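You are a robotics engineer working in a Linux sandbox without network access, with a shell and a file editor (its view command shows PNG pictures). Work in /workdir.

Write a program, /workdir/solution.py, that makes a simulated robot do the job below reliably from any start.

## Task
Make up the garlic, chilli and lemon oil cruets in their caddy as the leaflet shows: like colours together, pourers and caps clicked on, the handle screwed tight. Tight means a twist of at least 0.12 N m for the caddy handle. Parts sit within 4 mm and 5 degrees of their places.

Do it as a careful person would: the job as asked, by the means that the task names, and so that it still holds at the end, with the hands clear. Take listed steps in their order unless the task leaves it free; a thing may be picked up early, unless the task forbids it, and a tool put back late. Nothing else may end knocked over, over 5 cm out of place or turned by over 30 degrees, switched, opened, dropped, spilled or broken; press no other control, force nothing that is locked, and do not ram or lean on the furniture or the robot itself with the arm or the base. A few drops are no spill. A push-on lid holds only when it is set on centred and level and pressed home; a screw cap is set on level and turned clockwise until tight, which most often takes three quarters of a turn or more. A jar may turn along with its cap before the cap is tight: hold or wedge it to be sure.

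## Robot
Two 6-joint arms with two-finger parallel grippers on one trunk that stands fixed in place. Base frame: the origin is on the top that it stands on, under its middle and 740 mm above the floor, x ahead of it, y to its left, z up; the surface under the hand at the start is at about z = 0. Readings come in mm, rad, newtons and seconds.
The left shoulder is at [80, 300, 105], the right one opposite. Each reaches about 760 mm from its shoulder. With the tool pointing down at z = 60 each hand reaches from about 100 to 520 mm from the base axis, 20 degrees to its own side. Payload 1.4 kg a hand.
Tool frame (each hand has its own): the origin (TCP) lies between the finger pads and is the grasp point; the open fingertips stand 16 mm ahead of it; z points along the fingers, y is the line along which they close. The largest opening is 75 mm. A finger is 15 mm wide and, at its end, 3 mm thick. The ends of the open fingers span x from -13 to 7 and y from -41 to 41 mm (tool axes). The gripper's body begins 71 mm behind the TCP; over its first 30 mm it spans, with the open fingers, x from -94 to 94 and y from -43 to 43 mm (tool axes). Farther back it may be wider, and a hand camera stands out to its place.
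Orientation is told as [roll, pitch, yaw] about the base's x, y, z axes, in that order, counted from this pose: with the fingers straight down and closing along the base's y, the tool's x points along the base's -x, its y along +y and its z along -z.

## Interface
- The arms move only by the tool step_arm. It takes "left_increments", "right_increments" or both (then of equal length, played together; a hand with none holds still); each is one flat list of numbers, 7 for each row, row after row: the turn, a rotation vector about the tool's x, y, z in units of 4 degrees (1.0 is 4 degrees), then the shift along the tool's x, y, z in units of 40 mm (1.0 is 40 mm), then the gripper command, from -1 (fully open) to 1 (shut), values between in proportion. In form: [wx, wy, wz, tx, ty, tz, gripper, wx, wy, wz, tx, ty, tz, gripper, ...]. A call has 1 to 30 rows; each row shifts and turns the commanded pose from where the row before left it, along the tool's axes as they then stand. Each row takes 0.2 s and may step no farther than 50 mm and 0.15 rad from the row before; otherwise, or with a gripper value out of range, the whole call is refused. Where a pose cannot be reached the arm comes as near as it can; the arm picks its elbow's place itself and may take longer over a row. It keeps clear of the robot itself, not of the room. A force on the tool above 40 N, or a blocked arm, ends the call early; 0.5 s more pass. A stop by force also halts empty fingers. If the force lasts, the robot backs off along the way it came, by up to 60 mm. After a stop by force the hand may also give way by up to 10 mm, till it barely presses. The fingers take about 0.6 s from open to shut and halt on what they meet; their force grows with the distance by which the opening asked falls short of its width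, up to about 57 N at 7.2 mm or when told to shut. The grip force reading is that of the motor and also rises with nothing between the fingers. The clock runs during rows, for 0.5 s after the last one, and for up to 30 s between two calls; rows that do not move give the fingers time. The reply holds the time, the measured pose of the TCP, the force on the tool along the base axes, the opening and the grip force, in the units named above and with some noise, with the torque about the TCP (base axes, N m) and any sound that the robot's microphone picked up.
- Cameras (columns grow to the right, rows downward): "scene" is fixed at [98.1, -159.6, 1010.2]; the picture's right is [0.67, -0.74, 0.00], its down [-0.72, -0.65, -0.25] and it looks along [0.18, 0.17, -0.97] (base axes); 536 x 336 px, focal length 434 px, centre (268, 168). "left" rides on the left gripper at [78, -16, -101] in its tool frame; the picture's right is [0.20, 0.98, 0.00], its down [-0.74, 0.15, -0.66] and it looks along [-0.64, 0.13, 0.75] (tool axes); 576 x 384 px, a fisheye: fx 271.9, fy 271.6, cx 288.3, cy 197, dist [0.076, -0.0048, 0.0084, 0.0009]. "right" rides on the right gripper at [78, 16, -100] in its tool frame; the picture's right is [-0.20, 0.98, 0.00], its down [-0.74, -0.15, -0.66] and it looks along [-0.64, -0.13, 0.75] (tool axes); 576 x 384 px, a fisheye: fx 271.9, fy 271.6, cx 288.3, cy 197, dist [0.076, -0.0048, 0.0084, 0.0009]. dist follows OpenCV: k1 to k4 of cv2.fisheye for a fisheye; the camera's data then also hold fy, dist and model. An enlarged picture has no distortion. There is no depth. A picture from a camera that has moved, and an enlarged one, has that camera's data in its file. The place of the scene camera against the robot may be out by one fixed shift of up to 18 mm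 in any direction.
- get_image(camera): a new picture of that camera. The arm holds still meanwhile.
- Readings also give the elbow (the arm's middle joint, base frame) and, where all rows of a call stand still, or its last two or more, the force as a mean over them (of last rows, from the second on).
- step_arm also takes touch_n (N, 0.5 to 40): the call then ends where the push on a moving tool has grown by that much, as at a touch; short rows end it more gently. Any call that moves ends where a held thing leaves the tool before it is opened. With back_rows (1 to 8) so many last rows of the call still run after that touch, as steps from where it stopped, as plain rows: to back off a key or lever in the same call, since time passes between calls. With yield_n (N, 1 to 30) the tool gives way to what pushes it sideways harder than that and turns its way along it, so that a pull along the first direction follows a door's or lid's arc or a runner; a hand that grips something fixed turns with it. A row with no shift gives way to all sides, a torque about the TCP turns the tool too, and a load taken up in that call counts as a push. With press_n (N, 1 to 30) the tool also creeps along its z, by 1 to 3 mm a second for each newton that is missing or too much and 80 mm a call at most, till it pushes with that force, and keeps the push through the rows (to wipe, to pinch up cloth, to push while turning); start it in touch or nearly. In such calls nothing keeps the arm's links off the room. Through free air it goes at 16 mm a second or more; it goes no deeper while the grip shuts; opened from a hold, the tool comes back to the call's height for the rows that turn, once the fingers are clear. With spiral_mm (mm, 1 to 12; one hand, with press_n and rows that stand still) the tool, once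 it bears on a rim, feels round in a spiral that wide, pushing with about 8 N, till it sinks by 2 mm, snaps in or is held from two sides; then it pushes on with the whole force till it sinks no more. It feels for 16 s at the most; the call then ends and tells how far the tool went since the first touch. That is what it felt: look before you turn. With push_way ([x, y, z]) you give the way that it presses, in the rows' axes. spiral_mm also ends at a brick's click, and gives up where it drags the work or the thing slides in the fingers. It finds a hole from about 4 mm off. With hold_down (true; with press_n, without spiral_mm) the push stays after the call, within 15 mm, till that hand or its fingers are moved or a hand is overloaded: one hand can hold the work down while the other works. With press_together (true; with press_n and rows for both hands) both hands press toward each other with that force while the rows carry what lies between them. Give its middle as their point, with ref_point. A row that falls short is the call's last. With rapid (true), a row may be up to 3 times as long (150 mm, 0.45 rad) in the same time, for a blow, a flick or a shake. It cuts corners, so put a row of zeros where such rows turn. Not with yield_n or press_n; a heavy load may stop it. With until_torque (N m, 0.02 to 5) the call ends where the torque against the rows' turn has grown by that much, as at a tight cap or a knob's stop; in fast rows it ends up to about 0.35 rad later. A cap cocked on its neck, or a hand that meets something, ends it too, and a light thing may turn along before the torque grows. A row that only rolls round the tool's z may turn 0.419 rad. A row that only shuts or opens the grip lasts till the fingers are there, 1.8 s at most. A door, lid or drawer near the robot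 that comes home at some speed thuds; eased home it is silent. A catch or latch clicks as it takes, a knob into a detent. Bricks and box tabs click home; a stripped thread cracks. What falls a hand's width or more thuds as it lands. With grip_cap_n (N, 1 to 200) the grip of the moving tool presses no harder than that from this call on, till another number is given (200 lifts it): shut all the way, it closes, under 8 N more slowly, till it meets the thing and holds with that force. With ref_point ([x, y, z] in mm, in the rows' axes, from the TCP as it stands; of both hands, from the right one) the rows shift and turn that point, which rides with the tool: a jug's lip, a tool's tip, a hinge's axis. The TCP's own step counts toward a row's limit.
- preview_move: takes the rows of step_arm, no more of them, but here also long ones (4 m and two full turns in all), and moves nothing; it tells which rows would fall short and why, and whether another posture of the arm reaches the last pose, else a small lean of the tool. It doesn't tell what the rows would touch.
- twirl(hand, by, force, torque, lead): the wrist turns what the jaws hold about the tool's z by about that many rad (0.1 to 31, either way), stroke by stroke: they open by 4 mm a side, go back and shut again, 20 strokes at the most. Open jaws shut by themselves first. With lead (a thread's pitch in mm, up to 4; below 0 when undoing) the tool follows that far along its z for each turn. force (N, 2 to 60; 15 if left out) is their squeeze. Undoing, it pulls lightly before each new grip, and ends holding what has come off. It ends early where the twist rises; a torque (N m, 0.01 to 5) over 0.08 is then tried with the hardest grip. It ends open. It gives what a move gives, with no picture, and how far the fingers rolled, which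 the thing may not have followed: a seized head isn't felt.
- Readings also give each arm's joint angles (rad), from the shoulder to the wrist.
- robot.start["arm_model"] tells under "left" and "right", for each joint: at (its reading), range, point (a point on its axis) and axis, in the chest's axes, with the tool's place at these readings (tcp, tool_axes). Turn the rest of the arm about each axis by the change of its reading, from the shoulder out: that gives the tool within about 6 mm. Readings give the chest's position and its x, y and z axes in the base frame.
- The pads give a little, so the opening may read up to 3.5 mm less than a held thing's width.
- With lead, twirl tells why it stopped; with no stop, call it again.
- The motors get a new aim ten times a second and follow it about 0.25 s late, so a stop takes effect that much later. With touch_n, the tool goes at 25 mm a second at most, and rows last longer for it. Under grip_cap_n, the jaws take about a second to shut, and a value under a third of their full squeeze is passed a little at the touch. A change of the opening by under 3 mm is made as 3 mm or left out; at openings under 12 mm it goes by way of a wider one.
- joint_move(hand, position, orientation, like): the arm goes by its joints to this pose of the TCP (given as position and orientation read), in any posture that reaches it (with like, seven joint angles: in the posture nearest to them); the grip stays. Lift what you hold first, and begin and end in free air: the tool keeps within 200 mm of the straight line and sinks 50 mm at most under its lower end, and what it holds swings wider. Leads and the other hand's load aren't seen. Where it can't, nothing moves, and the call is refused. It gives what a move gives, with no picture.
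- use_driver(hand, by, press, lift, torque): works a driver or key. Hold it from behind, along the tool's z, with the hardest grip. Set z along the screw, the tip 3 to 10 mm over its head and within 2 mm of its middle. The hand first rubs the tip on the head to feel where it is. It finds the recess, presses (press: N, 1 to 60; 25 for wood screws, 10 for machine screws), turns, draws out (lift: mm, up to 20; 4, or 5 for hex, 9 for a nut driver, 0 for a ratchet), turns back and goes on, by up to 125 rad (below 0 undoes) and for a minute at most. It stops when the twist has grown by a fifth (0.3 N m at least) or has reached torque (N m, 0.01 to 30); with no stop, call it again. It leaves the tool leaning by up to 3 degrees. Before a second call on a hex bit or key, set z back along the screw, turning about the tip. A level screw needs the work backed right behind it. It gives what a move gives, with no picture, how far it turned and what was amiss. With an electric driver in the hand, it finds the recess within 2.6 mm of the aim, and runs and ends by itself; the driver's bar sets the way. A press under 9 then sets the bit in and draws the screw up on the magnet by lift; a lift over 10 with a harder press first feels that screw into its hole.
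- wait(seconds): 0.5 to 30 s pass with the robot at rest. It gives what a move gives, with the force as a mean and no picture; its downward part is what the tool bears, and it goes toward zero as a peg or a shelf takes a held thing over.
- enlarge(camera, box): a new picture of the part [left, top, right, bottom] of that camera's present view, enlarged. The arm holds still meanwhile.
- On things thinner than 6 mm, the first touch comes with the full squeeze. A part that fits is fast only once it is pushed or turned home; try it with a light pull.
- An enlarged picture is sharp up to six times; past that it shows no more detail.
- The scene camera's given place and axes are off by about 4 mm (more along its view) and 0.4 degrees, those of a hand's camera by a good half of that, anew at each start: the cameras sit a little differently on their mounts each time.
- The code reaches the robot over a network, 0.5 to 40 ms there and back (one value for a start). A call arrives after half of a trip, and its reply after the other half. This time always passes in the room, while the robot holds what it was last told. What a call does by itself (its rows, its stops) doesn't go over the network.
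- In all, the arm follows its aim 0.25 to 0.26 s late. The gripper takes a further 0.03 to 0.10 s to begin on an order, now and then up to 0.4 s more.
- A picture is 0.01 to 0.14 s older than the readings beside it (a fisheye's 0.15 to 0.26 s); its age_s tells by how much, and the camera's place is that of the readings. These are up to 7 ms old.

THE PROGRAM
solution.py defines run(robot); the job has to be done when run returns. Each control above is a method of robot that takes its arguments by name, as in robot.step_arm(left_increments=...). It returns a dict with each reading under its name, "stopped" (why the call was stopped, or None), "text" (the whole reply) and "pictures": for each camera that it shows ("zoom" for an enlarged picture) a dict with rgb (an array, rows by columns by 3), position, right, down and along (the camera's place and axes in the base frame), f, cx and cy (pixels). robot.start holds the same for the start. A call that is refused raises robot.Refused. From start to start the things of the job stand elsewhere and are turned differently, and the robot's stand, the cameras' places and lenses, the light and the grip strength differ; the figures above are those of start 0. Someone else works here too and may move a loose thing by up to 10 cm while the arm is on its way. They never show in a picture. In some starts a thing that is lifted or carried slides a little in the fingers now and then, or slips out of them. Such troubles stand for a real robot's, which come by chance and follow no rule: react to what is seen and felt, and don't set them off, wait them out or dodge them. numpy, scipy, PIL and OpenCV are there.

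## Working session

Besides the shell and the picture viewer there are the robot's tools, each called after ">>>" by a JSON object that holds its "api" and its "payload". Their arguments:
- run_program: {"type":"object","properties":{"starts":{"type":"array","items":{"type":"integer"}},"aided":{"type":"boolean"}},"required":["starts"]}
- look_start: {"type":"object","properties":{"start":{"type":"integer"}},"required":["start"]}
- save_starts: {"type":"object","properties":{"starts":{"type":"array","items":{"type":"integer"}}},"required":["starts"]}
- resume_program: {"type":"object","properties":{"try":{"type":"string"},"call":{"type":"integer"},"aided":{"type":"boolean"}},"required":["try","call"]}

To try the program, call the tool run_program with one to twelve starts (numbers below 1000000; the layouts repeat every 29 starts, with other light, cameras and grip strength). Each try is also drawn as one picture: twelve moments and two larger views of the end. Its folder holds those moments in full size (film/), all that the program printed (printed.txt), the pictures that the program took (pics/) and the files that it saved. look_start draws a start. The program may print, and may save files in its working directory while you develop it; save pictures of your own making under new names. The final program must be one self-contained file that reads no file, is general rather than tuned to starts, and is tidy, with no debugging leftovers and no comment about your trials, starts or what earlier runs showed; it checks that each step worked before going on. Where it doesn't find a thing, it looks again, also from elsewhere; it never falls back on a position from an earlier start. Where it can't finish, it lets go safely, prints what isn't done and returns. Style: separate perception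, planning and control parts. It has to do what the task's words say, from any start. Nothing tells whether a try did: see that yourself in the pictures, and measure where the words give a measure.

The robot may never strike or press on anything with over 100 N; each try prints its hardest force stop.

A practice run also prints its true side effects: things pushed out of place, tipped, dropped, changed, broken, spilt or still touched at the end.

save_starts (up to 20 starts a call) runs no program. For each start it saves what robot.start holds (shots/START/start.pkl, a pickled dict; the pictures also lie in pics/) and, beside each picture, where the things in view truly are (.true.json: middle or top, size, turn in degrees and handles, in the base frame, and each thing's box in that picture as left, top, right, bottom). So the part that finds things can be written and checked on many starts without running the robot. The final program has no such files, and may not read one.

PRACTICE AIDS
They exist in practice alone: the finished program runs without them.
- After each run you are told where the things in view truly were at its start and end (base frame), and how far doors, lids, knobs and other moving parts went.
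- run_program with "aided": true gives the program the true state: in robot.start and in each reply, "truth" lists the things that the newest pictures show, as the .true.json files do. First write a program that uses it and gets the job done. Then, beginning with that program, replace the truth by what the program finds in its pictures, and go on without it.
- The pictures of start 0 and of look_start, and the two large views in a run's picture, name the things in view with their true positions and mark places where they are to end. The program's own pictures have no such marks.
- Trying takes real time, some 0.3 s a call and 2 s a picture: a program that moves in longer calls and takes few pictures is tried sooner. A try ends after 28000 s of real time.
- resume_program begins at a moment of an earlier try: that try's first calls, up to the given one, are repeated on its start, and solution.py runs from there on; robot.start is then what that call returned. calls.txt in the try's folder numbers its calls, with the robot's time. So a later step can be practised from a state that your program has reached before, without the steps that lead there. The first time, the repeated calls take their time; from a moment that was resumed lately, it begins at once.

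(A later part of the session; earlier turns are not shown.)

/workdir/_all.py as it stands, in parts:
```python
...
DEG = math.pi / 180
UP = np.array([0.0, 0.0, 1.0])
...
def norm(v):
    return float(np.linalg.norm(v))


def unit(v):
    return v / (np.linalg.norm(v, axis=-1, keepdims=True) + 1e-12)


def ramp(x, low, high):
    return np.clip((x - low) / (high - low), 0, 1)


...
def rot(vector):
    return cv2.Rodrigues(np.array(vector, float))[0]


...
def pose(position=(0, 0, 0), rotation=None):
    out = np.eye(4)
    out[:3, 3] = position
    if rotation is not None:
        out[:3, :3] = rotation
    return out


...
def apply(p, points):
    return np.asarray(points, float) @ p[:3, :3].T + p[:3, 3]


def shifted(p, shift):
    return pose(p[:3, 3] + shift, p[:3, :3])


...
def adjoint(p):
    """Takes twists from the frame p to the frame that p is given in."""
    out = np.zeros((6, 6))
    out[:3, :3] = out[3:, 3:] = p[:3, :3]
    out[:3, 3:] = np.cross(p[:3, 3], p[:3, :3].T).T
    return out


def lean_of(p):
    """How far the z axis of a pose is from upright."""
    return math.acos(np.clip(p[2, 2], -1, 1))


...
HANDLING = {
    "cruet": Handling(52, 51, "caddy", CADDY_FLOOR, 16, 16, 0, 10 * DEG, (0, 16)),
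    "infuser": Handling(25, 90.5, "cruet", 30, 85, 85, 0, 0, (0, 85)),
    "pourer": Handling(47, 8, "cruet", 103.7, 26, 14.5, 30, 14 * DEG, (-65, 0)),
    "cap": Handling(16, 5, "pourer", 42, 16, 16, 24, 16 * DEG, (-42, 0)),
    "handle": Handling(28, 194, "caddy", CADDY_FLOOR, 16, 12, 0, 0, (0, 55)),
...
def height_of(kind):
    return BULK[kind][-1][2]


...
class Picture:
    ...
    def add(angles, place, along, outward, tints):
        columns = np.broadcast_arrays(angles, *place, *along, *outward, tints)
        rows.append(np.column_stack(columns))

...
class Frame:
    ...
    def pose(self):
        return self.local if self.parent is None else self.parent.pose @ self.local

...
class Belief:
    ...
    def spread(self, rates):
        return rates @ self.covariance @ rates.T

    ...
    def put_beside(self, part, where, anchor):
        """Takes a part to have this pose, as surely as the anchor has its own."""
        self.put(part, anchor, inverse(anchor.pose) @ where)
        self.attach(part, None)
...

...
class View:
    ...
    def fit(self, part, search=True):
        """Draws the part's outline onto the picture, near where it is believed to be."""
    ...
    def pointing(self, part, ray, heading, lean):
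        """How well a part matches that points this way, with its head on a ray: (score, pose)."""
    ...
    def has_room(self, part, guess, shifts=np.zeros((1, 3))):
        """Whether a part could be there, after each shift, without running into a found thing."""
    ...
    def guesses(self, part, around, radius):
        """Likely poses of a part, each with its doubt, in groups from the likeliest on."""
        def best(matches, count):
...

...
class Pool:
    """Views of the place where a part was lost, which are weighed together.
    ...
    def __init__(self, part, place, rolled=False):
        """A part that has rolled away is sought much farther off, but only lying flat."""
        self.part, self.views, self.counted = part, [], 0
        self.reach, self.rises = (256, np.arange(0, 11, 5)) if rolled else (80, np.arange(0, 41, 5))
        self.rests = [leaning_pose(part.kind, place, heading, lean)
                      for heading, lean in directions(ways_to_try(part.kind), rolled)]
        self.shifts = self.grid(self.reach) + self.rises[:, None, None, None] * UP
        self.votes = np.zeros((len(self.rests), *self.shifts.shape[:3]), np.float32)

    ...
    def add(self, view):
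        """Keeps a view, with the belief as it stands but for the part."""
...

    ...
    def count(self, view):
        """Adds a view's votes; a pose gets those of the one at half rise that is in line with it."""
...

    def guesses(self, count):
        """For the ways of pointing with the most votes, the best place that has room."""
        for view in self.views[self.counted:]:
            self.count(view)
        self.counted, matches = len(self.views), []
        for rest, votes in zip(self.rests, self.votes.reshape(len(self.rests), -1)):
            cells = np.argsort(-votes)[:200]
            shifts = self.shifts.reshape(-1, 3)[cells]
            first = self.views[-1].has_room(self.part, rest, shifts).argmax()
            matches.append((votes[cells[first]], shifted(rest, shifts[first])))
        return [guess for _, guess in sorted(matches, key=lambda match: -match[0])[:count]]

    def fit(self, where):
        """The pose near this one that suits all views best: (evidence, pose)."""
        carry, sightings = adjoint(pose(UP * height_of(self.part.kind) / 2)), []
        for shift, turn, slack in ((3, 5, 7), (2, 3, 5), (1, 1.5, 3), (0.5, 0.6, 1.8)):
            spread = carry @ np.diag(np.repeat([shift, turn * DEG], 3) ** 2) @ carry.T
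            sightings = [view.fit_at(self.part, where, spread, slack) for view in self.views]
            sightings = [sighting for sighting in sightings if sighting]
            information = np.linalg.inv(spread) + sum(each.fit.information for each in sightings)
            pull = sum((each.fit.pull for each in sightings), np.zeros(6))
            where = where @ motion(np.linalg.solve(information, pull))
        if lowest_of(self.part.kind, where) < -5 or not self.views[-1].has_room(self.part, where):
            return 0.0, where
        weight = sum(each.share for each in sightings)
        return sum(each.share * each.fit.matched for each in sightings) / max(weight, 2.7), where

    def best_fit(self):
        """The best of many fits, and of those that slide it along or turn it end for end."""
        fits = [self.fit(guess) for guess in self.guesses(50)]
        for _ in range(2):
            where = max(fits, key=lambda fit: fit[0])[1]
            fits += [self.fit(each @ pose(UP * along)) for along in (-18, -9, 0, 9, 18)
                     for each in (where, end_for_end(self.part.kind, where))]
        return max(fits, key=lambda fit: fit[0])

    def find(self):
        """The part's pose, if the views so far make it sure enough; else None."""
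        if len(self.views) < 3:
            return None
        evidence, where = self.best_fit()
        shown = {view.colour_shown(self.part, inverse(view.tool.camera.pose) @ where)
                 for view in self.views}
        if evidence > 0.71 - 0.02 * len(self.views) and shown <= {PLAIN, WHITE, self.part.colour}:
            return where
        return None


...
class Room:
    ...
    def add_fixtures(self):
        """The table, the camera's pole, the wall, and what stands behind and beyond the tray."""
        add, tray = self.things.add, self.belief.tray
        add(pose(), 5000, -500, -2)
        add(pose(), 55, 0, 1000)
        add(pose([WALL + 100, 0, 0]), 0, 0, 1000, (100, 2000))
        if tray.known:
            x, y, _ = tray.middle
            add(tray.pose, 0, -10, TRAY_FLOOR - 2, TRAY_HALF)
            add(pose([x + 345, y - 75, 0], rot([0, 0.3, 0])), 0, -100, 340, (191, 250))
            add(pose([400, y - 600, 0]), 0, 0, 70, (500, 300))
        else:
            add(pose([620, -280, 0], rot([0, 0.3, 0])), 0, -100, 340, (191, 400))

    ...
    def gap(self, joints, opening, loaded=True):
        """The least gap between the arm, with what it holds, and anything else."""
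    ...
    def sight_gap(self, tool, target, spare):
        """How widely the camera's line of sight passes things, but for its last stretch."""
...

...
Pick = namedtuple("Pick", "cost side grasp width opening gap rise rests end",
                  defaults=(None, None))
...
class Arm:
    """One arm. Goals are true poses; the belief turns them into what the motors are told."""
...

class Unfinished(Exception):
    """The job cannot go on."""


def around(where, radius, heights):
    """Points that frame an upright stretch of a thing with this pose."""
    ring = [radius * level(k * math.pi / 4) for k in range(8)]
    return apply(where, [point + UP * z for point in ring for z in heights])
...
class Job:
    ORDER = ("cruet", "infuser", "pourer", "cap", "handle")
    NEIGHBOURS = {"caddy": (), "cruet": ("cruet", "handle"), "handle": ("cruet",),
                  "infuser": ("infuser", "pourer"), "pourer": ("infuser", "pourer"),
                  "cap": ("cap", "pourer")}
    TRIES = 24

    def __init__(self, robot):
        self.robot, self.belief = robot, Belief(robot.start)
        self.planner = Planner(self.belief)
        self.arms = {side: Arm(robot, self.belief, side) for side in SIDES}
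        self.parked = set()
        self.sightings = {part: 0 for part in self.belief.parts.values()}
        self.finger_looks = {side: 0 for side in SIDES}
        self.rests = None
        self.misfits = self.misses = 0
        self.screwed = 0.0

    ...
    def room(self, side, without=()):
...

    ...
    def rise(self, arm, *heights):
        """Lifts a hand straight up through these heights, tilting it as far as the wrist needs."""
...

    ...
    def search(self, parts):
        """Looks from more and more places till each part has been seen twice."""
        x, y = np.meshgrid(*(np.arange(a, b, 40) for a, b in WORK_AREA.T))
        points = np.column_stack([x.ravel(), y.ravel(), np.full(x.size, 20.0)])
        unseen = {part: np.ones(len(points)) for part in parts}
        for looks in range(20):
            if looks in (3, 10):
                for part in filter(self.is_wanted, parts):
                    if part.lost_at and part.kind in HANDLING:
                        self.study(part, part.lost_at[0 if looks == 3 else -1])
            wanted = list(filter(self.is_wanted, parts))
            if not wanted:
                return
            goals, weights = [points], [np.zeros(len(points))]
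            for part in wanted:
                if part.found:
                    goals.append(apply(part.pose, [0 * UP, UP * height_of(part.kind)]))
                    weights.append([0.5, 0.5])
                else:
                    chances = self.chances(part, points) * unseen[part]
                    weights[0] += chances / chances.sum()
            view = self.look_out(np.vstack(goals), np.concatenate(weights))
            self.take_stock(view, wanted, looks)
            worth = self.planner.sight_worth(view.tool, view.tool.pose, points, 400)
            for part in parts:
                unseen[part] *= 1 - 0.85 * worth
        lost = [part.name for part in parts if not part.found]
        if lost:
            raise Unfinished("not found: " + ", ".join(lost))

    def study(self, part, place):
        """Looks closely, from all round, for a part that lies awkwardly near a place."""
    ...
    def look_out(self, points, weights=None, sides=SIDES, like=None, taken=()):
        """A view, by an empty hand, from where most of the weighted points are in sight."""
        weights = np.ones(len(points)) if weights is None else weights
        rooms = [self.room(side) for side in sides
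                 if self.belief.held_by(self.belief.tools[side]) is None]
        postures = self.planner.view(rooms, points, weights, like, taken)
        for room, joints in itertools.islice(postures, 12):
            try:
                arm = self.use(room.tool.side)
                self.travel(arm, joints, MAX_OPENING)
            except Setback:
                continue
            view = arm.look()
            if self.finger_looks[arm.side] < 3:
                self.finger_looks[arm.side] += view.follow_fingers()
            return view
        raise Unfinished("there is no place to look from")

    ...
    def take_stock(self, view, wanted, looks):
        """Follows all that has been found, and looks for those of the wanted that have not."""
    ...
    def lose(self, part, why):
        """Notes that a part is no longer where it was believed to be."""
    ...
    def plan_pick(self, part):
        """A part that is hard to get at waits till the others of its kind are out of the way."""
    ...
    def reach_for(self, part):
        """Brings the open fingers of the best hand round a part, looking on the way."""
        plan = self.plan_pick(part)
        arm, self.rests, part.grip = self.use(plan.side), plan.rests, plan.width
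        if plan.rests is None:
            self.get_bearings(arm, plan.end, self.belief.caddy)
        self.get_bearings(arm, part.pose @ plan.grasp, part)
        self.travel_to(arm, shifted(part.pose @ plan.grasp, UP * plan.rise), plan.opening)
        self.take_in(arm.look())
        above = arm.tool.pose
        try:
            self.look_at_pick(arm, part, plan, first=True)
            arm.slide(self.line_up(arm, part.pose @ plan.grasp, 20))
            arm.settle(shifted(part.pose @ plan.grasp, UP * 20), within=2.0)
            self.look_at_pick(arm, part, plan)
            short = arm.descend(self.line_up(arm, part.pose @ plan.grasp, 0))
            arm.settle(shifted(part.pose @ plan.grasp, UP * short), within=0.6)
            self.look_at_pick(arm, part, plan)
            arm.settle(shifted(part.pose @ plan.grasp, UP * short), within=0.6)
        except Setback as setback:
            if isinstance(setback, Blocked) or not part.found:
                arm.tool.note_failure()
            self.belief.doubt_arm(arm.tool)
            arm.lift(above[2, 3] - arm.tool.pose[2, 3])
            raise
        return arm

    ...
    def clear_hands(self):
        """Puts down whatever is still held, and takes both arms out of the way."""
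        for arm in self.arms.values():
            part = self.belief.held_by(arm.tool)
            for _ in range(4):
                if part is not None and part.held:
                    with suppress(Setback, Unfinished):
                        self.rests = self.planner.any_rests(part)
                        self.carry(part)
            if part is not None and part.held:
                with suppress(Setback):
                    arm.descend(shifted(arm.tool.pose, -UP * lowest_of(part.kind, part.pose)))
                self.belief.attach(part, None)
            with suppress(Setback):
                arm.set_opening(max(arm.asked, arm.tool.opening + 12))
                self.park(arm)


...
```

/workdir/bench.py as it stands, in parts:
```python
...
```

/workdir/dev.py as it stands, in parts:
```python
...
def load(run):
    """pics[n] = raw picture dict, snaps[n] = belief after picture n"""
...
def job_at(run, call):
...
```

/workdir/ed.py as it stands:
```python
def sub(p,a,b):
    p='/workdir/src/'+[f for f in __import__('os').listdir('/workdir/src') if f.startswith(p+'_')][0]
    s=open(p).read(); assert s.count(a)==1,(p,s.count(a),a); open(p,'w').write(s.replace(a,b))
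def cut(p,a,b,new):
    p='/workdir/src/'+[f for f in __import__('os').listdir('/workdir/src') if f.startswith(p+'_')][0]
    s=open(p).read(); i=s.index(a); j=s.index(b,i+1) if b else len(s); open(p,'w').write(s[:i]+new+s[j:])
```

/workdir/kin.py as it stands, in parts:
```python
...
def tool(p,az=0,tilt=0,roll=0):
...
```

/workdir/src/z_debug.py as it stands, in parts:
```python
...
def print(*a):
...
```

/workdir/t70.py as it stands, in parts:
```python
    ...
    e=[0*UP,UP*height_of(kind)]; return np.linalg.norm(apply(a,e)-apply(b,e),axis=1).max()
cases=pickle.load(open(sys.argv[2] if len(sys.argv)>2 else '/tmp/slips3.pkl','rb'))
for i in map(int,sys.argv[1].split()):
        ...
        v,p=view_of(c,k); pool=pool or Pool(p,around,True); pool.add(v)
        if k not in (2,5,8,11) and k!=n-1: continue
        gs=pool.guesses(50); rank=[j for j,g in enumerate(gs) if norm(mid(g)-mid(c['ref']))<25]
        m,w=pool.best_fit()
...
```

```bash
cd /workdir && python3 - <<'E'
from ed import *
sub('e','''            add(pose([x + 345, y - 75, 0], rot([0, 0.3, 0])), 0, -100, 340, (191, 250))
''','''            leaflet = pose([x + 355, y - 20, 0], rot([0, 0.3, 0]))
            add(leaflet @ pose([0, -45, 0]), 0, -100, 340, (191, 240))
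            add(leaflet, 0, 30, 340, (191, 285))
''')
E
cat > t72.py <<'E'
from bench import *
cases=pickle.load(open('/tmp/slips3.pkl','rb'))
for i in map(int,sys.argv[1].split()):
    c=cases[i]; job=job_at(c['run'],c['call']); B=job.belief; t0=time.time()
    for t in B.parts.values(): t.lost_at=[]
    part=next(p for p in B.parts.values() if p.name==c['name'])
    with suppress(Setback): job.lose(part,'x')
    s=c['views'][0][2]
    B.put_beside(part,c['ref'],B.caddy)
    for p in B.parts.values(): p.waits=True
    try:
        p=job.plan_pick(part); print(i,part.middle,B.tray.middle,p.side,'%.1f'%p.cost,p.width,p.gap,p.rests and (len(p.rests),lean_of(p.rests[0].pose)/DEG),'%.0fs'%(time.time()-t0))
    except Setback as e: print(i,part.middle,e)
E
OMP_NUM_THREADS=1 python3 t72.py "6 8 9 3 1"; cat mock.py
```

```text
6 [ 219.51 -178.34   24.62] [ 326.98 -203.8     4.94] right 0.1 28 3.0 (8, 87.30372802291377) 24s
8 [467.2   61.7   15.48] [ 317.71 -104.61    4.88] left 12.1 28 0 (8, 87.30372802291377) 31s
9 [445.07  33.04  15.71] [ 267.37 -216.51    4.95] left 5.7 28 3.0 (8, 87.30372802291377) 20s
3 [460.79 111.95  16.13] [ 319.6  -106.34    5.03] left 2.1 25 3.0 None 0s
1 [290.13  -0.79  24.84] [ 268.87 -112.28    4.93] left 5.3 28 3.0 (8, 87.30372802291377) 19s
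"""Offline dry run: true belief, fake arms and eyes. usage: mock.py 'seeds' p_drop p_move"""
from dev import *
import traceback, dev
from t2 import fake
W = {}
def note(*a): W['log'].append(' '.join(str(x) for x in a))
def true_pose(p): return W['moved'].get(p, p.pose)
def send(self, changes, still=1, opening=None, **o):
    tool, rng, job = self.tool, W['rng'], W['job']; at = tool.reading; W['calls'] += 1
    if opening is not None: self.asked = float(np.clip(opening, 0, MAX_OPENING))
    held = self.belief.held_by(tool)
    if W.get('caught') and held and held.kind == 'handle' and len(changes) < 5 and opening is None: return None
    room = Room(self.belief, self.side, [W['part']] if W.get('part') else []) if len(changes) else None
    worst = 99
    for i, c in enumerate(changes):
        if steps_in(pose(), c, 50, .15) > 1: raise Setback('REFUSED row too long')
        q = tool.kinematics.solve(at @ c); low, high = tool.kinematics.limits.T
        if q is None or min((q - low).min(), (high - q).min()) < -.5 * DEG:
            note('  LIMIT', W['part'].name, '/'.join(f.name for f in traceback.extract_stack()[-7:-2] if f.name != 'g'), None if q is None else np.degrees(np.minimum(q - low, high - q)).round()); break
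        at = at @ c
        if i % 2 or i == len(changes) - 1:
            tq = q + tool.error_terms(q) @ tool.errors
            b, tool.barred = tool.barred, []
            worst = min(worst, room.gap(tq, tool.opening, len(changes) > 6 and W['stage'] == 'travel')); tool.barred = b
    if worst < -1 and W['part'].kind != 'caddy': note('  HIT %.0f' % worst, '/'.join(f.name for f in traceback.extract_stack()[-7:-2] if f.name != 'g'), W['part'].name, self.side)
    if len(changes):
        n = shifted(at, rng.normal(size=3) * [.3, .3, .7])
        if tool.kinematics.solve(n) is not None: at = n
    tool.set_reading(tool.kinematics.chain(tool.kinematics.solve(at))[0])
    p = W.get('closing') or held
    tool.opening = max(self.asked, p.grip - 1.5) if p is not None and p not in W['moved'] else self.asked
    if held and held not in W['moved'] and len(changes) > 3 and not held.fast and rng.random() < W['drop']:
        throw(held, 'DROP', rng.random() < (.8 if held.kind == 'cruet' else .25) and held.kind not in ('handle', 'infuser'), 90); tool.opening = self.asked
    return None
def throw(p, why, upright, reach):
    B, rng = W['job'].belief, W['rng']; things = W['job'].planner.clutter(p); things.add(pose(), 55, 0, 1000)
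    for _ in range(300):
        spot = p.middle * [1, 1, 0] + rng.uniform(0 if why == 'DROP' else 30, reach) * level(rng.uniform(0, 7))
        spot[2] = B.floor_heights(spot[None])[0]
        if why == 'MOVE' and abs(spot[2] - lowest_of(p.kind, p.pose)) > 2: continue
        w = pose(spot) if upright else lying_pose(p.kind, spot, rng.uniform(0, 7))
        t = things
        if spot[2] > 0:
            t = Obstacles(); [t.add_part(o) for o in B.found_parts() if o is not p]
            if 100 < norm((spot - B.cruet_tray)[:2]) < 160: continue
        if t.gaps(part_balls(p.kind, w)).min() > (1 if why == 'DROP' else 12):
            W['moved'][p] = w; note(' ', why, p.name, spot.round(), 'up' if upright else 'lying %.0f' % (heading_of(w[:3, 2]) / DEG)); return
Arm.send = send
def press(self, point, most):
    if most > 10 and W['rng'].random() > .04: self.clicks += 1
Arm.press = press
_swing = Arm.swing
def swing(self, axis, angle, push=0., **o):
    W['stage'] = 'swing'; r = _swing(self, axis, angle, 0, **o); W['stage'] = ''
    if push: W['caught'] = W['rng'].random() > .1
    return r
Arm.swing = swing
Arm.twist = lambda self, count=1: .5 * (W['job'].screwed > 8 * math.pi)
class FV:
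    def __init__(s, arm): s.tool, s.belief = arm.tool, arm.belief
    def follow(s, p):
        if p in W['moved']: return MISSING
        if not p.held and p.kind != 'tray':
            c = s.belief.covariance; c[p.span] *= .1; c[:, p.span] *= .1
        return SEEN
    def follow_fingers(s): return True
    def reconsider(s, p): return False
    def colour_shown(s, p): return PLAIN
    def find(s, p, *a):
        w = true_pose(p); W['moved'].pop(p, None); s.belief.put(p, None, w); p.found = True; return True
Arm.look = lambda self, focus=None: FV(self)
Belief.doubt_of_reach = lambda *a: 1 + 3 * (W['rng'].random() < .15)
Belief.doubt_of_fit = lambda b, p: .3 + (W['rng'].random() < (.6 if p.kind in ('handle', 'infuser') else .2))
Belief.doubt_arm = lambda *a: None
Belief.let_drift = lambda *a: None
def wrapj(name, before, after=None):
    f = getattr(Job, name)
    def g(job, *a, **k):
        before(job, *a)
        try: return f(job, *a, **k)
        finally:
            if after: after(job, *a)
    setattr(Job, name, g)
wrapj('close_on', lambda j, arm, p: W.update(closing=p), lambda j, arm, p: W.update(closing=None))
wrapj('travel', lambda *a: W.update(stage='travel'), lambda *a: W.update(stage=''))
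wrapj('release', lambda *a: W.update(caught=False))
def begin(job, p):
    W['part'] = p
    if p in W.setdefault('begun', set()): return
    W['begun'].add(p)
    if not p.seated and p.kind != 'infuser' and p.kind != 'handle' and p.parent is None and W['rng'].random() < W['move']: throw(p, 'MOVE', p.upright, 100)
wrapj('advance', begin)
_np = Planner.next_pick
def next_pick(pl, p, u):
    t = time.time(); r = _np(pl, p, u)
    if r is None or r.rests is not None or time.time() - t > 10: note('  plan', p.name, '%.0fs' % (time.time() - t), r and (r.side, float(round(r.cost, 1)), r.gap, r.rests and round(lean_of(r.rests[0].pose) / DEG)))
    return r
Planner.next_pick = next_pick
def one(seed, drop, move):
    rng = np.random.default_rng(seed); st = seed % 29
    class R: start = pickle.load(open(f'shots/{st}/start.pkl', 'rb')); Refused = ZeroDivisionError
    W.clear(); W.update(rng=rng, log=[], moved={}, drop=drop, move=move, calls=0, stage='')
    job = Job(R); B = job.belief; F = fake(st, 90)
    off = pose(rng.normal(size=3) * [5, 5, 0], rot(UP * rng.normal() * .01))
    for k, p in F.parts.items():
        if p.found and p.kind in ('caddy', *Job.ORDER): q = B.parts[k]; B.put(q, None, off @ p.pose); q.known = q.found = True; job.sightings[q] = 2
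    B.place_trays(); W['job'] = job; W['part'] = B.caddy
    for t in B.tools.values(): t.correct(np.r_[rng.normal(size=18) * t.SIGMAS[:18] * .7, np.zeros(6)])
    B.covariance *= 1e-4
    job.survey = lambda: [job.rise(a,170,215,275) for a in job.arms.values()]
    dev.print = lambda *a: note('  >', W['part'].name + ':', a[-1], '@', '/'.join(f.name for f in traceback.extract_tb(a[-1].__traceback__)[2:] if f.name != 'g')); t = time.time(); res = 'ok'
    try: job.run()
    except (Unfinished, Setback) as why: res = 'FAIL %s' % why
    except Exception: res = 'CRASH ' + traceback.format_exc()[-700:]
    try: job.clear_hands()
    except Exception: res += ' CRASH2 ' + traceback.format_exc()[-500:]
    out = [(k, len(list(g))) for k, g in itertools.groupby(W['log'])]
    print(seed, 'L%d' % st, res, 'calls', W['calls'], '%.0fs' % (time.time() - t), *['\n' + k + (' x%d' % n) * (n > 1) for k, n in out[:40]], flush=True)
    return job
if __name__ == '__main__':
    for seed in eval(sys.argv[1]): one(seed, float(sys.argv[2]), float(sys.argv[3]))
```

```bash
cd /workdir && python3 - <<'E'
from ed import *
cut('d','''    def guesses(self, count):
        """For the ways''','''    def fit(self, where):''','''    def guesses(self):
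        """The poses with the most votes that have room, a few places to each way of pointing."""
        for view in self.views[self.counted:]:
            self.count(view)
        self.counted, matches = len(self.views), []
        for rest, votes in zip(self.rests, self.votes.reshape(len(self.rests), -1)):
            cells = np.argsort(-votes)[:200 * self.places]
            shifts = self.shifts.reshape(-1, 3)[cells]
            free = self.views[-1].has_room(self.part, rest, shifts)
            for _ in range(self.places):
                first = free.argmax()
                matches.append((votes[cells[first]], shifted(rest, shifts[first])))
                free &= np.linalg.norm(shifts - shifts[first], axis=1) > 30
        matches.sort(key=lambda match: -match[0])
        return [guess for _, guess in matches[:25 + 25 * self.places]]

''')
sub('d','self.guesses(50)','self.guesses()')
sub('d','''        self.reach, self.rises = (256, np.arange(0, 11, 5)) if rolled else (80, np.arange(0, 41, 5))
''','''        self.reach, highest, self.places = (256, 10, 4) if rolled else (80, 40, 1)
        self.rises = np.arange(0, highest + 1, 5.0)
''')
sub('d','''    def find(self):
        """The part's pose, if the views''','''    def next_lead(self):
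        """The likeliest place for the part that has not been named before."""
        middle = UP * height_of(self.part.kind) / 2
        place = apply(self.best_fit()[1], middle) * [1, 1, 0]
        away = (apply(self.rests[0], middle) + self.shifts - place)[..., :2]
        self.votes[:, np.linalg.norm(away, axis=-1) < 50] = -math.inf
        return place

    def find(self):
        """The part's pose, if the views''')
sub('g','''        for looks in range(20):
            if looks in (3, 10):
                for part in filter(self.is_wanted, parts):
                    if part.lost_at and part.kind in HANDLING:
                        self.study(part, part.lost_at[0 if looks == 3 else -1])
''','''        pools = {part: Pool(part, part.lost_at[0], rolled=True)
                 for part in parts if part.lost_at and part.kind in HANDLING}
        for looks in range(20):
            for part in filter(self.is_wanted, pools):
                if looks in (3, 10):
                    self.study(part, part.lost_at[0 if looks == 3 else -1])
                elif looks in (7, 13, 18):
                    self.study(part, pools[part].next_lead())
''')
sub('g','''            self.take_stock(view, wanted, looks)
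''','''            self.take_stock(view, wanted, looks)
            for pool in pools.values():
                pool.add(view)
''')
E
sed -i 's/gs=pool.guesses(50)/gs=pool.guesses()/; s/if k not in (2,5,8,11) and k!=n-1/if k not in (6,11) and k!=n-1/' t70.py
export OMP_NUM_THREADS=1; (python3 t70.py "6 3 1" > m_a.log 2>&1 &) ; python3 t70.py "8 7 9" ; sleep 10; cat m_a.log
```

```text
8 start24 red infuser off 119 lean 88 7: rank [0] m0.59 d1 (ref 0.59) | 12: rank [0] m0.60 d2 (ref 0.60) 240s
7 start24 white infuser off 75 lean 116 7: rank [5] m0.58 d42 (ref 0.70) 115s
9 start26 white infuser off 246 lean 87 7: rank [0] m0.66 d3 (ref 0.67) | 12: rank [0] m0.68 d1 (ref 0.68) 218s
Still running in the background as job /tmp/bash_jobs.1000/576527db8128 (pid 29191).
```

```bash
cd /workdir && cat src/f_control.py src/z_debug.py
```

```text
# ======================================================================
# Control: moving the arms and taking pictures
# ======================================================================

class Setback(Exception):
    """A step did not go as planned; the job takes stock and tries anew."""


class Blocked(Setback):
    """The arm gets no farther the way that it was going."""


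def eased(count):
    """Shares of a way, one for each row, that start and end gently."""
    shares = np.arange(1, count + 1) / count
    return shares ** 2 * (3 - 2 * shares)


def shortfall(reply):
    """By how many mm the robot cut a move short, to keep clear of itself."""
    misses = re.findall(r"would meet [^;]*; short by ([\d.]+) mm", reply["text"])
    return max(map(float, misses), default=0.0)


class Arm:
    """One arm. Goals are true poses; the belief turns them into what the motors are told."""

    ROW_SHIFT, ROW_TURN, SWING_TURN = 42.0, 0.135, 0.09

    def __init__(self, robot, belief, side):
        self.robot, self.belief, self.side = robot, belief, side
        self.tool = belief.tools[side]
        self.asked = MAX_OPENING
        self.wood = wood_colour(robot.start["pictures"][side]["rgb"])
        self.clicks = 0

    def take(self, reply):
        self.clicks += any(sound in str(reply.get("heard")) for sound in ("snap", "click"))
        for side, tool in self.belief.tools.items():
            self.belief.take_reading(side, read_pose(reply, side))
            tool.opening = reply[side + "_width"]
        return reply

    def send(self, changes, still=1, opening=None, **options):
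        """Moves the tool by these changes of pose, a row for each; tells why it stopped, if so.

        A new opening is taken on half way.
        """
        twists = [twist_of(change) for change in changes] + [np.zeros(6)] * still
        rows = []
        for twist in twists:
            if opening is not None and len(rows) >= len(changes) // 2:
                self.asked = float(np.clip(opening, 0, MAX_OPENING))
            rows.append([*twist[3:] / (4 * DEG), *twist[:3] / 40, 1 - 2 * self.asked / MAX_OPENING])
        for first in range(0, len(rows), 30):
            flat = [round(float(value), 5) for row in rows[first:first + 30] for value in row]
            try:
                reply = self.take(self.robot.step_arm(**{self.side + "_increments": flat},
                                                      **options))
            except self.robot.Refused as refusal:
                raise Setback(f"a move was refused: {refusal}") from None
            if shortfall(reply) > 3:
                self.tool.barred.append(self.tool.joints)
                raise Blocked(f"the {self.side} arm would meet the robot")
            if reply["stopped"]:
                return reply["stopped"]
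        return None

    def trace(self, readings, start=None, **options):
        """Moves the tool through these poses, as they would be read."""
        poses = [self.tool.reading if start is None else start, *readings]
        return self.send([inverse(a) @ b for a, b in zip(poses[:-1], poses[1:])], **options)

    def to_read(self, goal):
        reading = self.tool.pose_to_read(goal)
        if reading is None:
            raise Setback("a pose is out of reach")
        return reading

    def follow(self, route, opening=None):
        """Goes through these true postures, straight in the joints, and comes to rest."""
        chain, readings = self.tool.kinematics.chain, []
        stops = [self.tool.read_joints, *map(self.tool.joints_to_read, route)]
        for a, b in zip(stops[:-1], stops[1:]):
            coarse = [chain(a + share * (b - a))[0] for share in np.linspace(0, 1, 9)]
            steps = max(np.abs(b - a).max() / self.ROW_TURN,
                        *(8 * steps_in(p, q, self.ROW_SHIFT, self.ROW_TURN)
                          for p, q in zip(coarse[:-1], coarse[1:])))
            readings += [chain(a + share * (b - a))[0] for share in eased(int(1.5 * steps) + 2)]
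        stopped = self.trace(readings, still=3, opening=opening)
        if stopped or steps_in(self.tool.reading, readings[-1], 15, 5 * DEG) > 1:
            raise Setback(f"the {self.side} arm did not get through: {stopped}")

    def slide(self, goal, step=20.0, **options):
        """Goes straight to a true pose."""
        here, there = self.tool.reading, self.to_read(goal)
        count = int(1.5 * steps_in(here, there, step, step / 250)) + 1
        stopped = self.trace([between(here, there, share) for share in eased(count)], **options)
        if stopped:
            raise Blocked(f"the {self.side} hand was stopped: {stopped}")

    def descend(self, goal):
        """Comes down gently to a true pose; tells how far above it a touch ended that."""
        try:
            self.slide(goal, touch_n=12)
        except Blocked:
            short = self.tool.pose[2, 3] - goal[2, 3]
            if short > 4:
                raise
            return max(0.0, short)
        return 0.0

    def lift(self, height):
        self.slide(shifted(self.tool.pose, UP * height))

    def miss(self, goal, point):
        """How far a point that rides with the tool is from where the goal puts it."""
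        return apply(goal @ inverse(self.tool.pose), point) - point

    def settle(self, goal, point=None, within=0.35, tries=4):
        """Nudges the tool, against the joints' friction, till it stands at the goal.

        It gives up on something in its way before it presses hard.
        """
        riding = np.zeros(3) if point is None else apply(inverse(self.tool.pose), point)
        unheeded = np.zeros(3)
        for _ in range(tries):
            miss = self.miss(goal, apply(self.tool.pose, riding))
            miss[2] -= np.clip(miss[2], -1, 1)
            square = steps_in(self.tool.pose, goal, math.inf, 0.8 * DEG) < 1
            if square and norm(miss * [1, 1, 0.6]) < within:
                return
            aim = shifted(self.tool.pose, miss) if square else goal
            self.slide(aim)
            unheeded += aim[:3, 3] - self.tool.pose[:3, 3]
            if norm(unheeded) > 10:
                self.slide(shifted(self.tool.pose, -unheeded))
                raise Blocked(f"the {self.side} hand meets something")

    def set_opening(self, opening):
        self.send([], still=3, opening=opening)
        return self.tool.opening

    def press(self, point, most):
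        """Pushes straight down through a point, harder and harder, till it clicks."""
        start = command = self.tool.reading
        point, clicks = apply(start @ inverse(self.tool.pose), point), self.clicks
        for force in np.arange(3, most + 1, 3):
            here = shifted(start, UP * (self.tool.reading[2, 3] - start[2, 3]))
            if norm(self.tool.reading[:3, 3] - here[:3, 3]) > 6:
                break
            aim = self.tool.kinematics.aim_for(here, -force * UP, point)
            stopped = self.send([inverse(command) @ aim], still=0)
            command = self.tool.reading if stopped else aim
            if stopped or self.clicks > clicks:
                break
        here = shifted(start, UP * (self.tool.reading[2, 3] - start[2, 3]))
        self.trace([between(command, here, share) for share in eased(4)], command)

    def swing(self, axis, angle, push=0.0, **options):
        """Turns the tool about an upright axis through a point, pushing down on it meanwhile.

        Tells why it stopped, if so.
        """
        start = self.tool.pose
        point = apply(self.tool.reading @ inverse(start), axis)
        shares = np.r_[0, eased(int(1.5 * abs(angle) / self.SWING_TURN) + 1), 1]
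        readings = [self.to_read(turned(start, UP * angle * share, axis)) for share in shares]
        aims = [self.tool.kinematics.aim_for(each, -push * UP, point) for each in readings[:-1]]
        return self.trace([*aims, readings[-1]], **options)

    def twist(self, count=1):
        """How hard the tool is held back from turning clockwise, in N m."""
        return np.mean([self.take(self.robot.wait(seconds=0.5))[self.side + "_torque"][2]
                        for _ in range(count)])

    def look(self, focus=None):
        """A view from where the hand stands, enlarged around these points if they are few."""
        box = None if focus is None else self.box_around(focus)
        if box is None:
            reply = self.robot.get_image(camera=self.side)
        else:
            reply = self.robot.enlarge(camera=self.side, box=box)
        picture = Picture(next(iter(reply["pictures"].values())), self.wood)
        return View(self.belief, self.tool, picture)

    def box_around(self, points):
        lens = self.tool.lens
        uv = np.clip(lens.project(apply(inverse(self.tool.camera.pose), points)), 0, lens.size)
        low, high = uv.min(axis=0), uv.max(axis=0)
        side = max(110, (high - low).max() + 30)
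        if side > 330:
            return None
        corner = np.clip((low + high - side) / 2, 0, lens.size - side).astype(int)
        return [int(v) for v in (*corner, *(corner + int(side)))]


# ---------------- debug (not in the final program)
import json, os, pickle, sys, time, traceback
cv2.setNumThreads(1)
np.set_printoptions(precision=2, suppress=True, linewidth=200)
CFG = json.load(open('/workdir/cfg.json'))
_LOG = open('log.txt', 'w'); _N = {'call': 0, 'pic': 0, 'view': None, 'rgb': None, 't': 0, 'truth': {}}
TN={'white cruet':'garlic oil cruet','red cruet':'chilli oil cruet','yellow cruet':'lemon oil cruet','white infuser':'garlic infuser','red infuser':'chilli infuser','yellow infuser':'lemon infuser','caddy':'cruet caddy','handle':'caddy handle','tray':'pourer tray',**{c+' pourer':c+' pourer' for c in('white','red','yellow')},**{c+' cap':c+' spout cap' for c in('white','red','yellow')}}
def L(*a):
    _LOG.write(' '.join(str(x) for x in a) + '\n'); _LOG.flush()
_print = print
def print(*a):
    _print(*a); L('PRINT', '#%d' % _N['call'], *a)
os.makedirs('ov', exist_ok=True); _REC = open('rec.pkl', 'wb'); _SNAP = open('snap.pkl', 'wb')
class Proxy:
    def __init__(s, r):
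        _N['truth'].update({t['name']: t for t in r.start.get('truth') or [] if isinstance(t, dict)}); s._r = r; s.start = r.start; s.Refused = r.Refused; pickle.dump(('start', None, r.start), _REC)
    def __getattr__(s, name):
        def call(**k):
            if name in ('get_image', 'enlarge'): _flush_view()
            rep = getattr(s._r, name)(**k); _N['call'] += 1
            pickle.dump((name, k, rep), _REC); _REC.flush()
            for t in rep.get('truth') or []:
                if isinstance(t, dict): _N['truth'][t['name']] = t
            if name in ('get_image', 'enlarge'):
                _N['pic'] += 1; _N['rgb'] = next(iter(rep['pictures'].values()))['rgb']
                L(f"#{_N['call']} PIC {_N['pic']}", k)
            elif 't' in rep:
                side = _N['side'] = k.get('hand') or ('left' if 'left_increments' in k else 'right' if 'right_increments' in k else _N.get('side', 'left'))
                o = {a: b for a, b in k.items() if 'increments' not in a and a != 'push_way'}
                extra = [l for l in rep['text'].split('\n') if 'reach' in l or not l.startswith(('t:', 'left', 'right', 'chest', 'truth'))]
                L(f"#{_N['call']} {name[:4]} {side[0]} n={len(k.get(side + '_increments', [])) // 7} t={rep['t']} p={rep[side + '_position']} F={rep.get(side + '_mean force', rep[side + '_ft_force'])} M={rep[side + '_torque']} w={rep[side + '_width']}", o or '', rep['stopped'] or '', ' | '.join(extra)[:300])
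            else: L(f"#{_N['call']} {name}", rep['text'][:500])
            return rep
        return call
def _flush_view():
    v = _N['view']
    if v is None or 'marks' not in v.__dict__: return
    pickle.dump((_N['pic'], v.snap()), _SNAP); _SNAP.flush()
    k = 1.5; rgb = _N['rgb']
    im = cv2.resize(np.clip(rgb[..., ::-1] * min(2.5, 120 / np.mean(rgb[..., 1])), 0, 255).astype(np.uint8), None, fx=k, fy=k, interpolation=cv2.INTER_CUBIC)
    for uv, col in v.marks:
        for u in (uv + .5) * k: cv2.circle(im, tuple(int(x) for x in np.round(u * 4 - 2)), 3, col, -1, shift=2)
    cv2.imwrite(f"ov/{_N['pic']:03d}.jpg", im[::-1, ::-1], [1, 88]); _N['view'] = None
def _wrap(cls, name, before=None, after=None):
    f = getattr(cls, name)
    def g(*a, **k):
        if before: before(*a, **k)
        r = f(*a, **k)
        if after: after(r, *a, **k)
        return r
    setattr(cls, name, g)
_FITS = []
def _look(r, arm, *a, **k):
    _N['view'] = r; r.marks = []; r.state = None
    def keep():
        r.state = dict(side=arm.side, camera=r.tool.camera.pose, tool=r.tool.pose, reading=r.tool.reading, opening=r.tool.opening, wood=arm.wood, parts={p.name: p.pose for p in r.belief.found_parts()})
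    keep(); r.keep = keep; r.snap = lambda: r.state
def _mark(v, part, col):
    sp = inverse(v.tool.camera.pose) @ part.pose; o, _ = v.outline(part, sp)
    if 'marks' in v.__dict__: v.keep(); v.marks.append((v.picture.project(apply(sp, o.points)), col))
def _fits():
    s = ' '.join('-' if f is None else 'm%.2f t%.1f s%.0f v%.2f b%.1f;' % (f.fit.matched, f.fit.tinted, f.fit.surprise, f.share, f.breadth) for f in _FITS[-3:]); any_ = any(f is not None for f in _FITS); _FITS.clear(); return s, any_
def _before_follow(v, part):
    _FITS.clear(); _N['was'] = inverse(v.tool.pose) @ part.pose
def _follow(r, v, part):
    s, any_ = _fits()
    if any_:
        _mark(v, part, (0, 255, 0) if r == SEEN else (255, 0, 255)); now = inverse(v.tool.pose) @ part.pose
        d = v.tool.pose[:3, :3] @ (apply(now, UP * height_of(part.kind) / 2) - apply(_N['was'], UP * height_of(part.kind) / 2))
        t = _N['truth'].get(TN.get(part.name))
        L('    ', part.name, r, s, 'd', d, 'at', part.middle.round(1), 'lean %.1f' % (lean_of(part.pose) / DEG), 'true %s %s' % (np.round(t['centre'], 1), t['tilt']) if t else '')
def _find(r, v, part, *a):
    s, any_ = _fits()
    if r: _mark(v, part, (255, 255, 0))
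    if any_: L('    FIND', part.name, r, s, (part.middle.round(1), 'lean %.0f' % (lean_of(part.pose) / DEG)) if r else '')
_wrap(Arm, 'look', after=_look)
_wrap(View, 'fit', after=lambda r, *a, **k: _FITS.append(r))
_wrap(View, 'follow', _before_follow, _follow)
_wrap(View, 'find', lambda *a: _FITS.clear(), _find)
def _true_rel(part, sup):
    a, b = (_N['truth'].get(TN.get(p.name)) for p in (part, sup))
    return np.array(a['centre']) - b['centre'] if a and b else ''
def _rel(job, part):
    sup, loc = job.belief.seat_of(part); rel, H = job.belief.relation(part, sup)
    L('    REL', part.name, 'off', job.belief.seat_pose(part)[:3, :3] @ (rel[:3, 3] - loc[:3, 3]), 'lean %.1f' % (lean_of(rel) / DEG), 'sig', np.sqrt(np.diag(job.belief.spread(H)))[:3], 'true', _true_rel(part, sup))
_wrap(Job, 'look_at_fit', after=lambda r, job, part, e: _rel(job, part))
_wrap(Belief, 'doubt_of_reach', after=lambda r, b, t, j, p: _N.get('dr') != round(r, 2) and (_N.update(dr=round(r, 2)), L('    REACH', t.side, p.name, '%.1f' % r)))
_wrap(Job, 'confirm', after=lambda r, job, arm, part: _rel(job, part))
_wrap(View, 'reconsider', after=lambda r, v, part: L('    WAY', r, _fits()[0], 'head %.0f' % (heading_of(part.pose[:3, 2]) / DEG)))
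_wrap(Planner, 'next_pick', after=lambda r, pl, part, u: L('PLAN', part.name, r and (r.side, 'cost %.1f tilt %.0f open %.0f' % (r.cost, np.arctan2(-r.grasp[2, 0], -r.grasp[2, 2]) / DEG, r.opening), 'gap', r.gap, 'w', r.width, r.rests and (len(r.rests), 'lean %.0f' % (lean_of(r.rests[0].pose) / DEG)))))
_wrap(Planner, 'stroke', after=lambda r, *a: L('STROKE', np.degrees(r))); Planner.stroke = staticmethod(Planner.stroke)
for _n in ('pick', 'close_on', 'carry', 'insert', 'set_down', 'release', 'make_up', 'mount_handle', 'tighten'):
    _wrap(Job, _n, lambda job, *a, _n=_n, **k: L('==', _n, [getattr(x, 'name', x if isinstance(x, str) else '') for x in a], 'cpu %.0f' % time.process_time()))
_wrap(Pool, 'best_fit', after=lambda r, pool: L('    POOL', pool.part.name, len(pool.views), 'm%.2f' % r[0], apply(r[1], UP * height_of(pool.part.kind) / 2).round(), 'lean %.0f' % (lean_of(r[1]) / DEG), 'cpu %.0f' % time.process_time(), (lambda t: t and (t['centre'], t['tilt']))(_N['truth'].get(TN[pool.part.name]))))
class _P(pickle.Pickler):
    def persistent_id(s, o):
        if isinstance(o, Proxy): return 'robot'
        if isinstance(o, type) and globals().get(o.__name__) is o: return o.__name__
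class _U(pickle.Unpickler):
    def persistent_load(s, n): return _N['robot'] if n == 'robot' else globals()[n]
def _save(job, *a, **k):
    for t in job.belief.tools.values(): t.lens.image = None
    with open(f"state_{_N['call']}.pkl", 'wb') as f: _P(f).dump(job)
_wrap(Job, 'advance', _save)
if CFG.get('resume'):
    def _init(job, robot):
        _N['robot'] = robot; _N['call'] = CFG['call']
        old = _U(open(f"/workdir/runs/{CFG['resume']}/state_{CFG['call']}.pkl", 'rb')).load()
        job.misfits = job.misses = 0; job.__dict__.update(old.__dict__)
        for t in job.belief.parts.values(): t.__dict__.setdefault('waits', False); t.__dict__.setdefault('lost_at', [t.middle * [1, 1, 0]] * (t.disturbed and not t.found))
    Job.__init__ = _init; Job.survey = lambda job: None
if os.path.exists('/workdir/exp.py'): exec(open('/workdir/exp.py').read())
_run = run
def run(robot):
    try:
        _run(Proxy(robot))
    except Exception:
        print(traceback.format_exc()[-900:])
    _flush_view()
    print('calls', _N['call'], 'pics', _N['pic'], 'cpu %.0f' % time.process_time(), 'MB', __import__('resource').getrusage(0).ru_maxrss // 1024)
```

```bash
cd /workdir && sleep 5; cat m_a.log; for r in runs/038_start281 runs/035_start247 runs/039_start16; do tail -n 2 $r/calls.txt | cut -c1-120; grep -c PIC $r/log.txt; done; tail -n 3 runs/039_start*/printed.txt | cut -c1-200
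```

```text
6 start18 white infuser off 154 lean 95 7: rank [24] m0.64 d1 (ref 0.64) | 12: rank [0] m0.63 d0 (ref 0.63) 219s
3 start17 white infuser off 71 lean 87 7: rank [67] m0.65 d2 (ref 0.64) 120s
1 start16 red infuser off 102 lean 95 7: rank [0] m0.66 d0 (ref 0.65) | 12: rank [0] m0.66 d1 (ref 0.66) 243s
709 1168.7 s step_arm
710 1170.4 s step_arm
720 1229.9 s step_arm
721 1231.1 s step_arm
153
493 1208.4 s step_arm
494 1209.2 s step_arm
141
==> runs/039_start16/printed.txt <==
Trying again: the red infuser lies otherwise than it seemed
Stopped, since test ends. Not done: white pourer, red pourer, yellow pourer, white cap, red cap, yellow cap, handle
calls 494 pics 141 cpu 578 MB 632

==> runs/039_start17/printed.txt <==


calls 353 pics 110 cpu 403 MB 593

==> runs/039_start18/printed.txt <==
Trying again: the white infuser slipped out of the fingers
Stopped, since not found: white infuser. Not done: white infuser, red infuser, yellow infuser, white pourer, red pourer, yellow pourer, white cap, red cap, yellow cap, handle
calls 311 pics 112 cpu 742 MB 622

==> runs/039_start24/printed.txt <==
Trying again: the red infuser slipped out of the fingers
Stopped, since not found: red infuser. Not done: red infuser, yellow infuser, white pourer, red pourer, yellow pourer, white cap, red cap, yellow cap, handle
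calls 432 pics 134 cpu 794 MB 631

==> runs/039_start26/printed.txt <==


calls 254 pics 78 cpu 385 MB 534grep: runs/038_start281/log.txt: No such file or directory
```

```bash
cd /workdir && python3 - <<'E'
from ed import *
sub('g','''    TRIES = 24
''','''    TRIES, LOOKS = 24, 170
''')
sub('g','''        self.misfits = self.misses = 0
''','''        self.misfits = self.misses = self.looks = 0
''')
sub('g','''        weights = np.ones(len(points)) if weights is None else weights
''','''        self.looks += 1
        weights = np.ones(len(points)) if weights is None else weights
''')
sub('g','''            if not wanted:
                return
            goals,''','''            if not wanted or self.looks > self.LOOKS:
                break
            goals,''')
sub('g','''class Unfinished(Exception):
    """The job cannot go on."""
''','''class Unfinished(Exception):
    """The job cannot go on."""


# A picture that the sums cannot cope with is a reason to try again, like any other.
SETBACKS = (Setback, cv2.error, np.linalg.LinAlgError)
''')
sub('g','''            except Setback as setback:
                print(''','''            except SETBACKS as setback:
                print(''')
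sub('g','except (Unfinished, Setback) as why','except (Unfinished, *SETBACKS) as why')
sub('g','with suppress(Setback, Unfinished)','with suppress(Unfinished, *SETBACKS)')
E
sed -i 's/job.misfits = job.misses = 0;/job.misfits = job.misses = job.looks = 0;/' src/z_debug.py
awk 'length>100{print FILENAME":"FNR": "$0}' src/[a-y]_*.py; python3 - <<'E'
import ast,re,glob
s=''.join(open(f).read() for f in sorted(glob.glob('/workdir/src/[a-y]_*.py')))
t=ast.parse(s); names=set()
for n in ast.walk(t):
    if isinstance(n,(ast.FunctionDef,ast.ClassDef)): names.add(n.name)
    if isinstance(n,ast.Name) and isinstance(n.ctx,ast.Store): names.add(n.id)
    if isinstance(n,ast.Attribute) and isinstance(n.ctx,ast.Store): names.add(n.attr)
    if isinstance(n,ast.alias): names.add(n.asname or n.name)
loads=set(n.id for n in ast.walk(t) if isinstance(n,ast.Name) and isinstance(n.ctx,ast.Load))|set(n.attr for n in ast.walk(t) if isinstance(n,ast.Attribute) and isinstance(n.ctx,ast.Load))
print(sorted(names-loads))
for f in ast.walk(t):
    if isinstance(f,ast.FunctionDef):
        ld={n.id for n in ast.walk(f) if isinstance(n,ast.Name) and isinstance(n.ctx,ast.Load)}
        st={n.id for n in ast.walk(f) if isinstance(n,ast.Name) and isinstance(n.ctx,ast.Store)}|{a.arg for a in f.args.args}
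        u=st-ld-{'_','self'}
        if u: print(f.name,u)
E
```

```text
src/b_see.py:85:                 ways *= 1 - 0.85 * ramp((unit(ways) * self._explained).sum(axis=2), 0.3, 0.8)[..., None]
src/c_belief.py:209:         return math.sqrt(np.linalg.eigvalsh(self.spread(adjoint(pose(-point))[:axes] @ rates)).max())
src/d_eyes.py:474:         """Adds a view's votes; a pose gets those of the one at half rise that is in line with it."""
src/e_plan.py:92:         local = balls[:, :3] @ self.frames[:, :3, :3].transpose(0, 2, 1) + self.frames[:, None, :3, 3]
src/e_plan.py:225:         """Postures that lead from the present one to goal, as roomily as can be; None if none do."""
src/e_plan.py:557:         return best and Pick(best[0], room.tool.side, grasps[best[1]], hold.width, best[2], gap, rise)
src/e_plan.py:660:                 if sight.sight_gap(tool_pose, target, 22) > 7 and room.gap(joints, tool.opening) > 20)
['_']
```

```bash
cd /workdir && python3 - <<'E'
from ed import *
sub('b','''                ways *= 1 - 0.85 * ramp((unit(ways) * self._explained).sum(axis=2), 0.3, 0.8)[..., None]
''','''                alike = (unit(ways) * self._explained).sum(axis=2, keepdims=True)
                ways *= 1 - 0.85 * ramp(alike, 0.3, 0.8)
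''')
sub('c','''        return math.sqrt(np.linalg.eigvalsh(self.spread(adjoint(pose(-point))[:axes] @ rates)).max())
''','''        spread = self.spread(adjoint(pose(-point))[:axes] @ rates)
        return math.sqrt(np.linalg.eigvalsh(spread).max())
''')
sub('d',"""Adds a view's votes; a pose gets those of the one at half rise that is in line with it.""","""Adds a view's votes; a pose gets those of the one in line with it at half rise.""")
sub('e','''        local = balls[:, :3] @ self.frames[:, :3, :3].transpose(0, 2, 1) + self.frames[:, None, :3, 3]
''','''        local = balls[:, :3] @ self.frames[:, :3, :3].transpose(0, 2, 1)
        local += self.frames[:, None, :3, 3]
''')
sub('e',"Postures that lead from the present one to goal, as roomily as can be; None if none do.","Postures that lead from the present one to goal, as roomily as can be, or None.")
sub('e','''        return best and Pick(best[0], room.tool.side, grasps[best[1]], hold.width, best[2], gap, rise)
''','''        if best is None:
            return None
        cost, index, opening = best
        return Pick(cost, room.tool.side, grasps[index], hold.width, opening, gap, rise)
''')
sub('e','''                if sight.sight_gap(tool_pose, target, 22) > 7 and room.gap(joints, tool.opening) > 20)''','''                if sight.sight_gap(tool_pose, target, 22) > 7
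                and room.gap(joints, tool.opening) > 20)''')
s=open('mock.py').read()
s=s.replace("Arm.look = lambda","""class _Pool:
    def __init__(s,*a,**k): pass
    def add(s,v): pass
    def find(s): return None
    def next_lead(s): return np.array([300.,0,0])
dev.Pool = _Pool
Arm.look = lambda""")
open('mock.py','w').write(s)
E
awk 'length>100{print FILENAME":"FNR": "$0}' src/[a-y]_*.py
export OMP_NUM_THREADS=1; (timeout 500 python3 mock.py "range(0,29,2)" 0 0 > m_a.log 2>&1 &) ; timeout 500 python3 mock.py "range(1,29,2)" 0 0 > m_b.log 2>&1; sleep 15; cat m_a.log m_b.log | cut -c1-160
```

```text
0 L0 ok calls 371 90s 
  plan yellow cap 37s ('right', 3.0, 3.0, 90) 
  plan yellow cap 4s ('left', 2.6, 3.0, 0)
2 L2 ok calls 397 87s 
  HIT -4 carry/insert/approach/settle/slide red infuser right 
  plan yellow cap 34s ('right', 4.2, 3.0, 90) 
  plan yellow cap 6s ('right', 3.2, 3.0, 0)
4 L4 ok calls 382 48s 
  plan yellow cap 4s ('left', 3.7, 3.0, 0) 
  HIT -2 get_bearings/look_out/travel/follow yellow cap left 
  > handle: the handle has not caught its thread @ advance/carry/mount_handle/misfit
6 L6 ok calls 348 38s 
  plan yellow cap 3s ('right', 5.6, 3.0, 0)
8 L8 ok calls 376 90s 
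  > yellow pourer: the yellow pourer did not click @ advance/carry/insert/misfit 
  plan yellow cap 45s ('right', 2.8, 3.0, 90) 
  plan yellow cap 4s ('right', 2.5, 3.0, 0)
10 L10 ok calls 387 82s 
  plan yellow cap 37s ('right', 2.8, 3.0, 90) 
  plan yellow cap 3s ('right', 2.5, 3.0, 0) 
  > handle: the handle has not caught its thread @ advance/carry/mount_handle/misfit
12 L12 ok calls 363 50s 
  plan yellow cap 8s ('right', 2.8, 3.0, 0)
1 L1 ok calls 384 52s 
  plan yellow cap 3s ('left', 8.2, 3.0, 0) 
  > handle: the handle has not caught its thread @ advance/carry/mount_handle/misfit
3 L3 ok calls 362 47s 
  plan yellow cap 2s ('right', 5.6, 3.0, 0)
5 L5 ok calls 364 41s 
  HIT -6 carry/insert/approach/settle/slide white infuser right 
  plan yellow cap 3s ('right', 6.3, 3.0, 0)
7 L7 ok calls 413 75s 
  > red pourer: the red pourer did not click @ advance/carry/insert/misfit 
  > red cap: the red cap did not click @ advance/carry/insert/misfit 
  plan yellow cap 25s ('right', 4.5, 3.0, 90) 
  plan yellow cap 3s ('right', 2.5, 3.0, 0) 
  > yellow cap: the yellow cap did not click @ advance/carry/insert/misfit
9 L9 ok calls 359 81s 
  plan yellow cap 38s ('right', 5.4, 3.0, 90) 
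  plan yellow cap 4s ('right', 2.5, 3.0, 0)
11 L11 ok calls 365 43s 
  > white pourer: the white pourer did not click @ advance/carry/insert/misfit 
  plan yellow cap 5s ('left', 3.1, 3.0, 0)
13 L13 ok calls 362 47s 
  > yellow infuser: the yellow infuser did not go in @ advance/carry/insert/lower/misfit 
  plan yellow cap 7s ('right', 2.9, 3.0, 0)
15 L15 ok calls 348 42s 
  plan yellow cap 3s ('right', 5.0, 3.0, 0)
```

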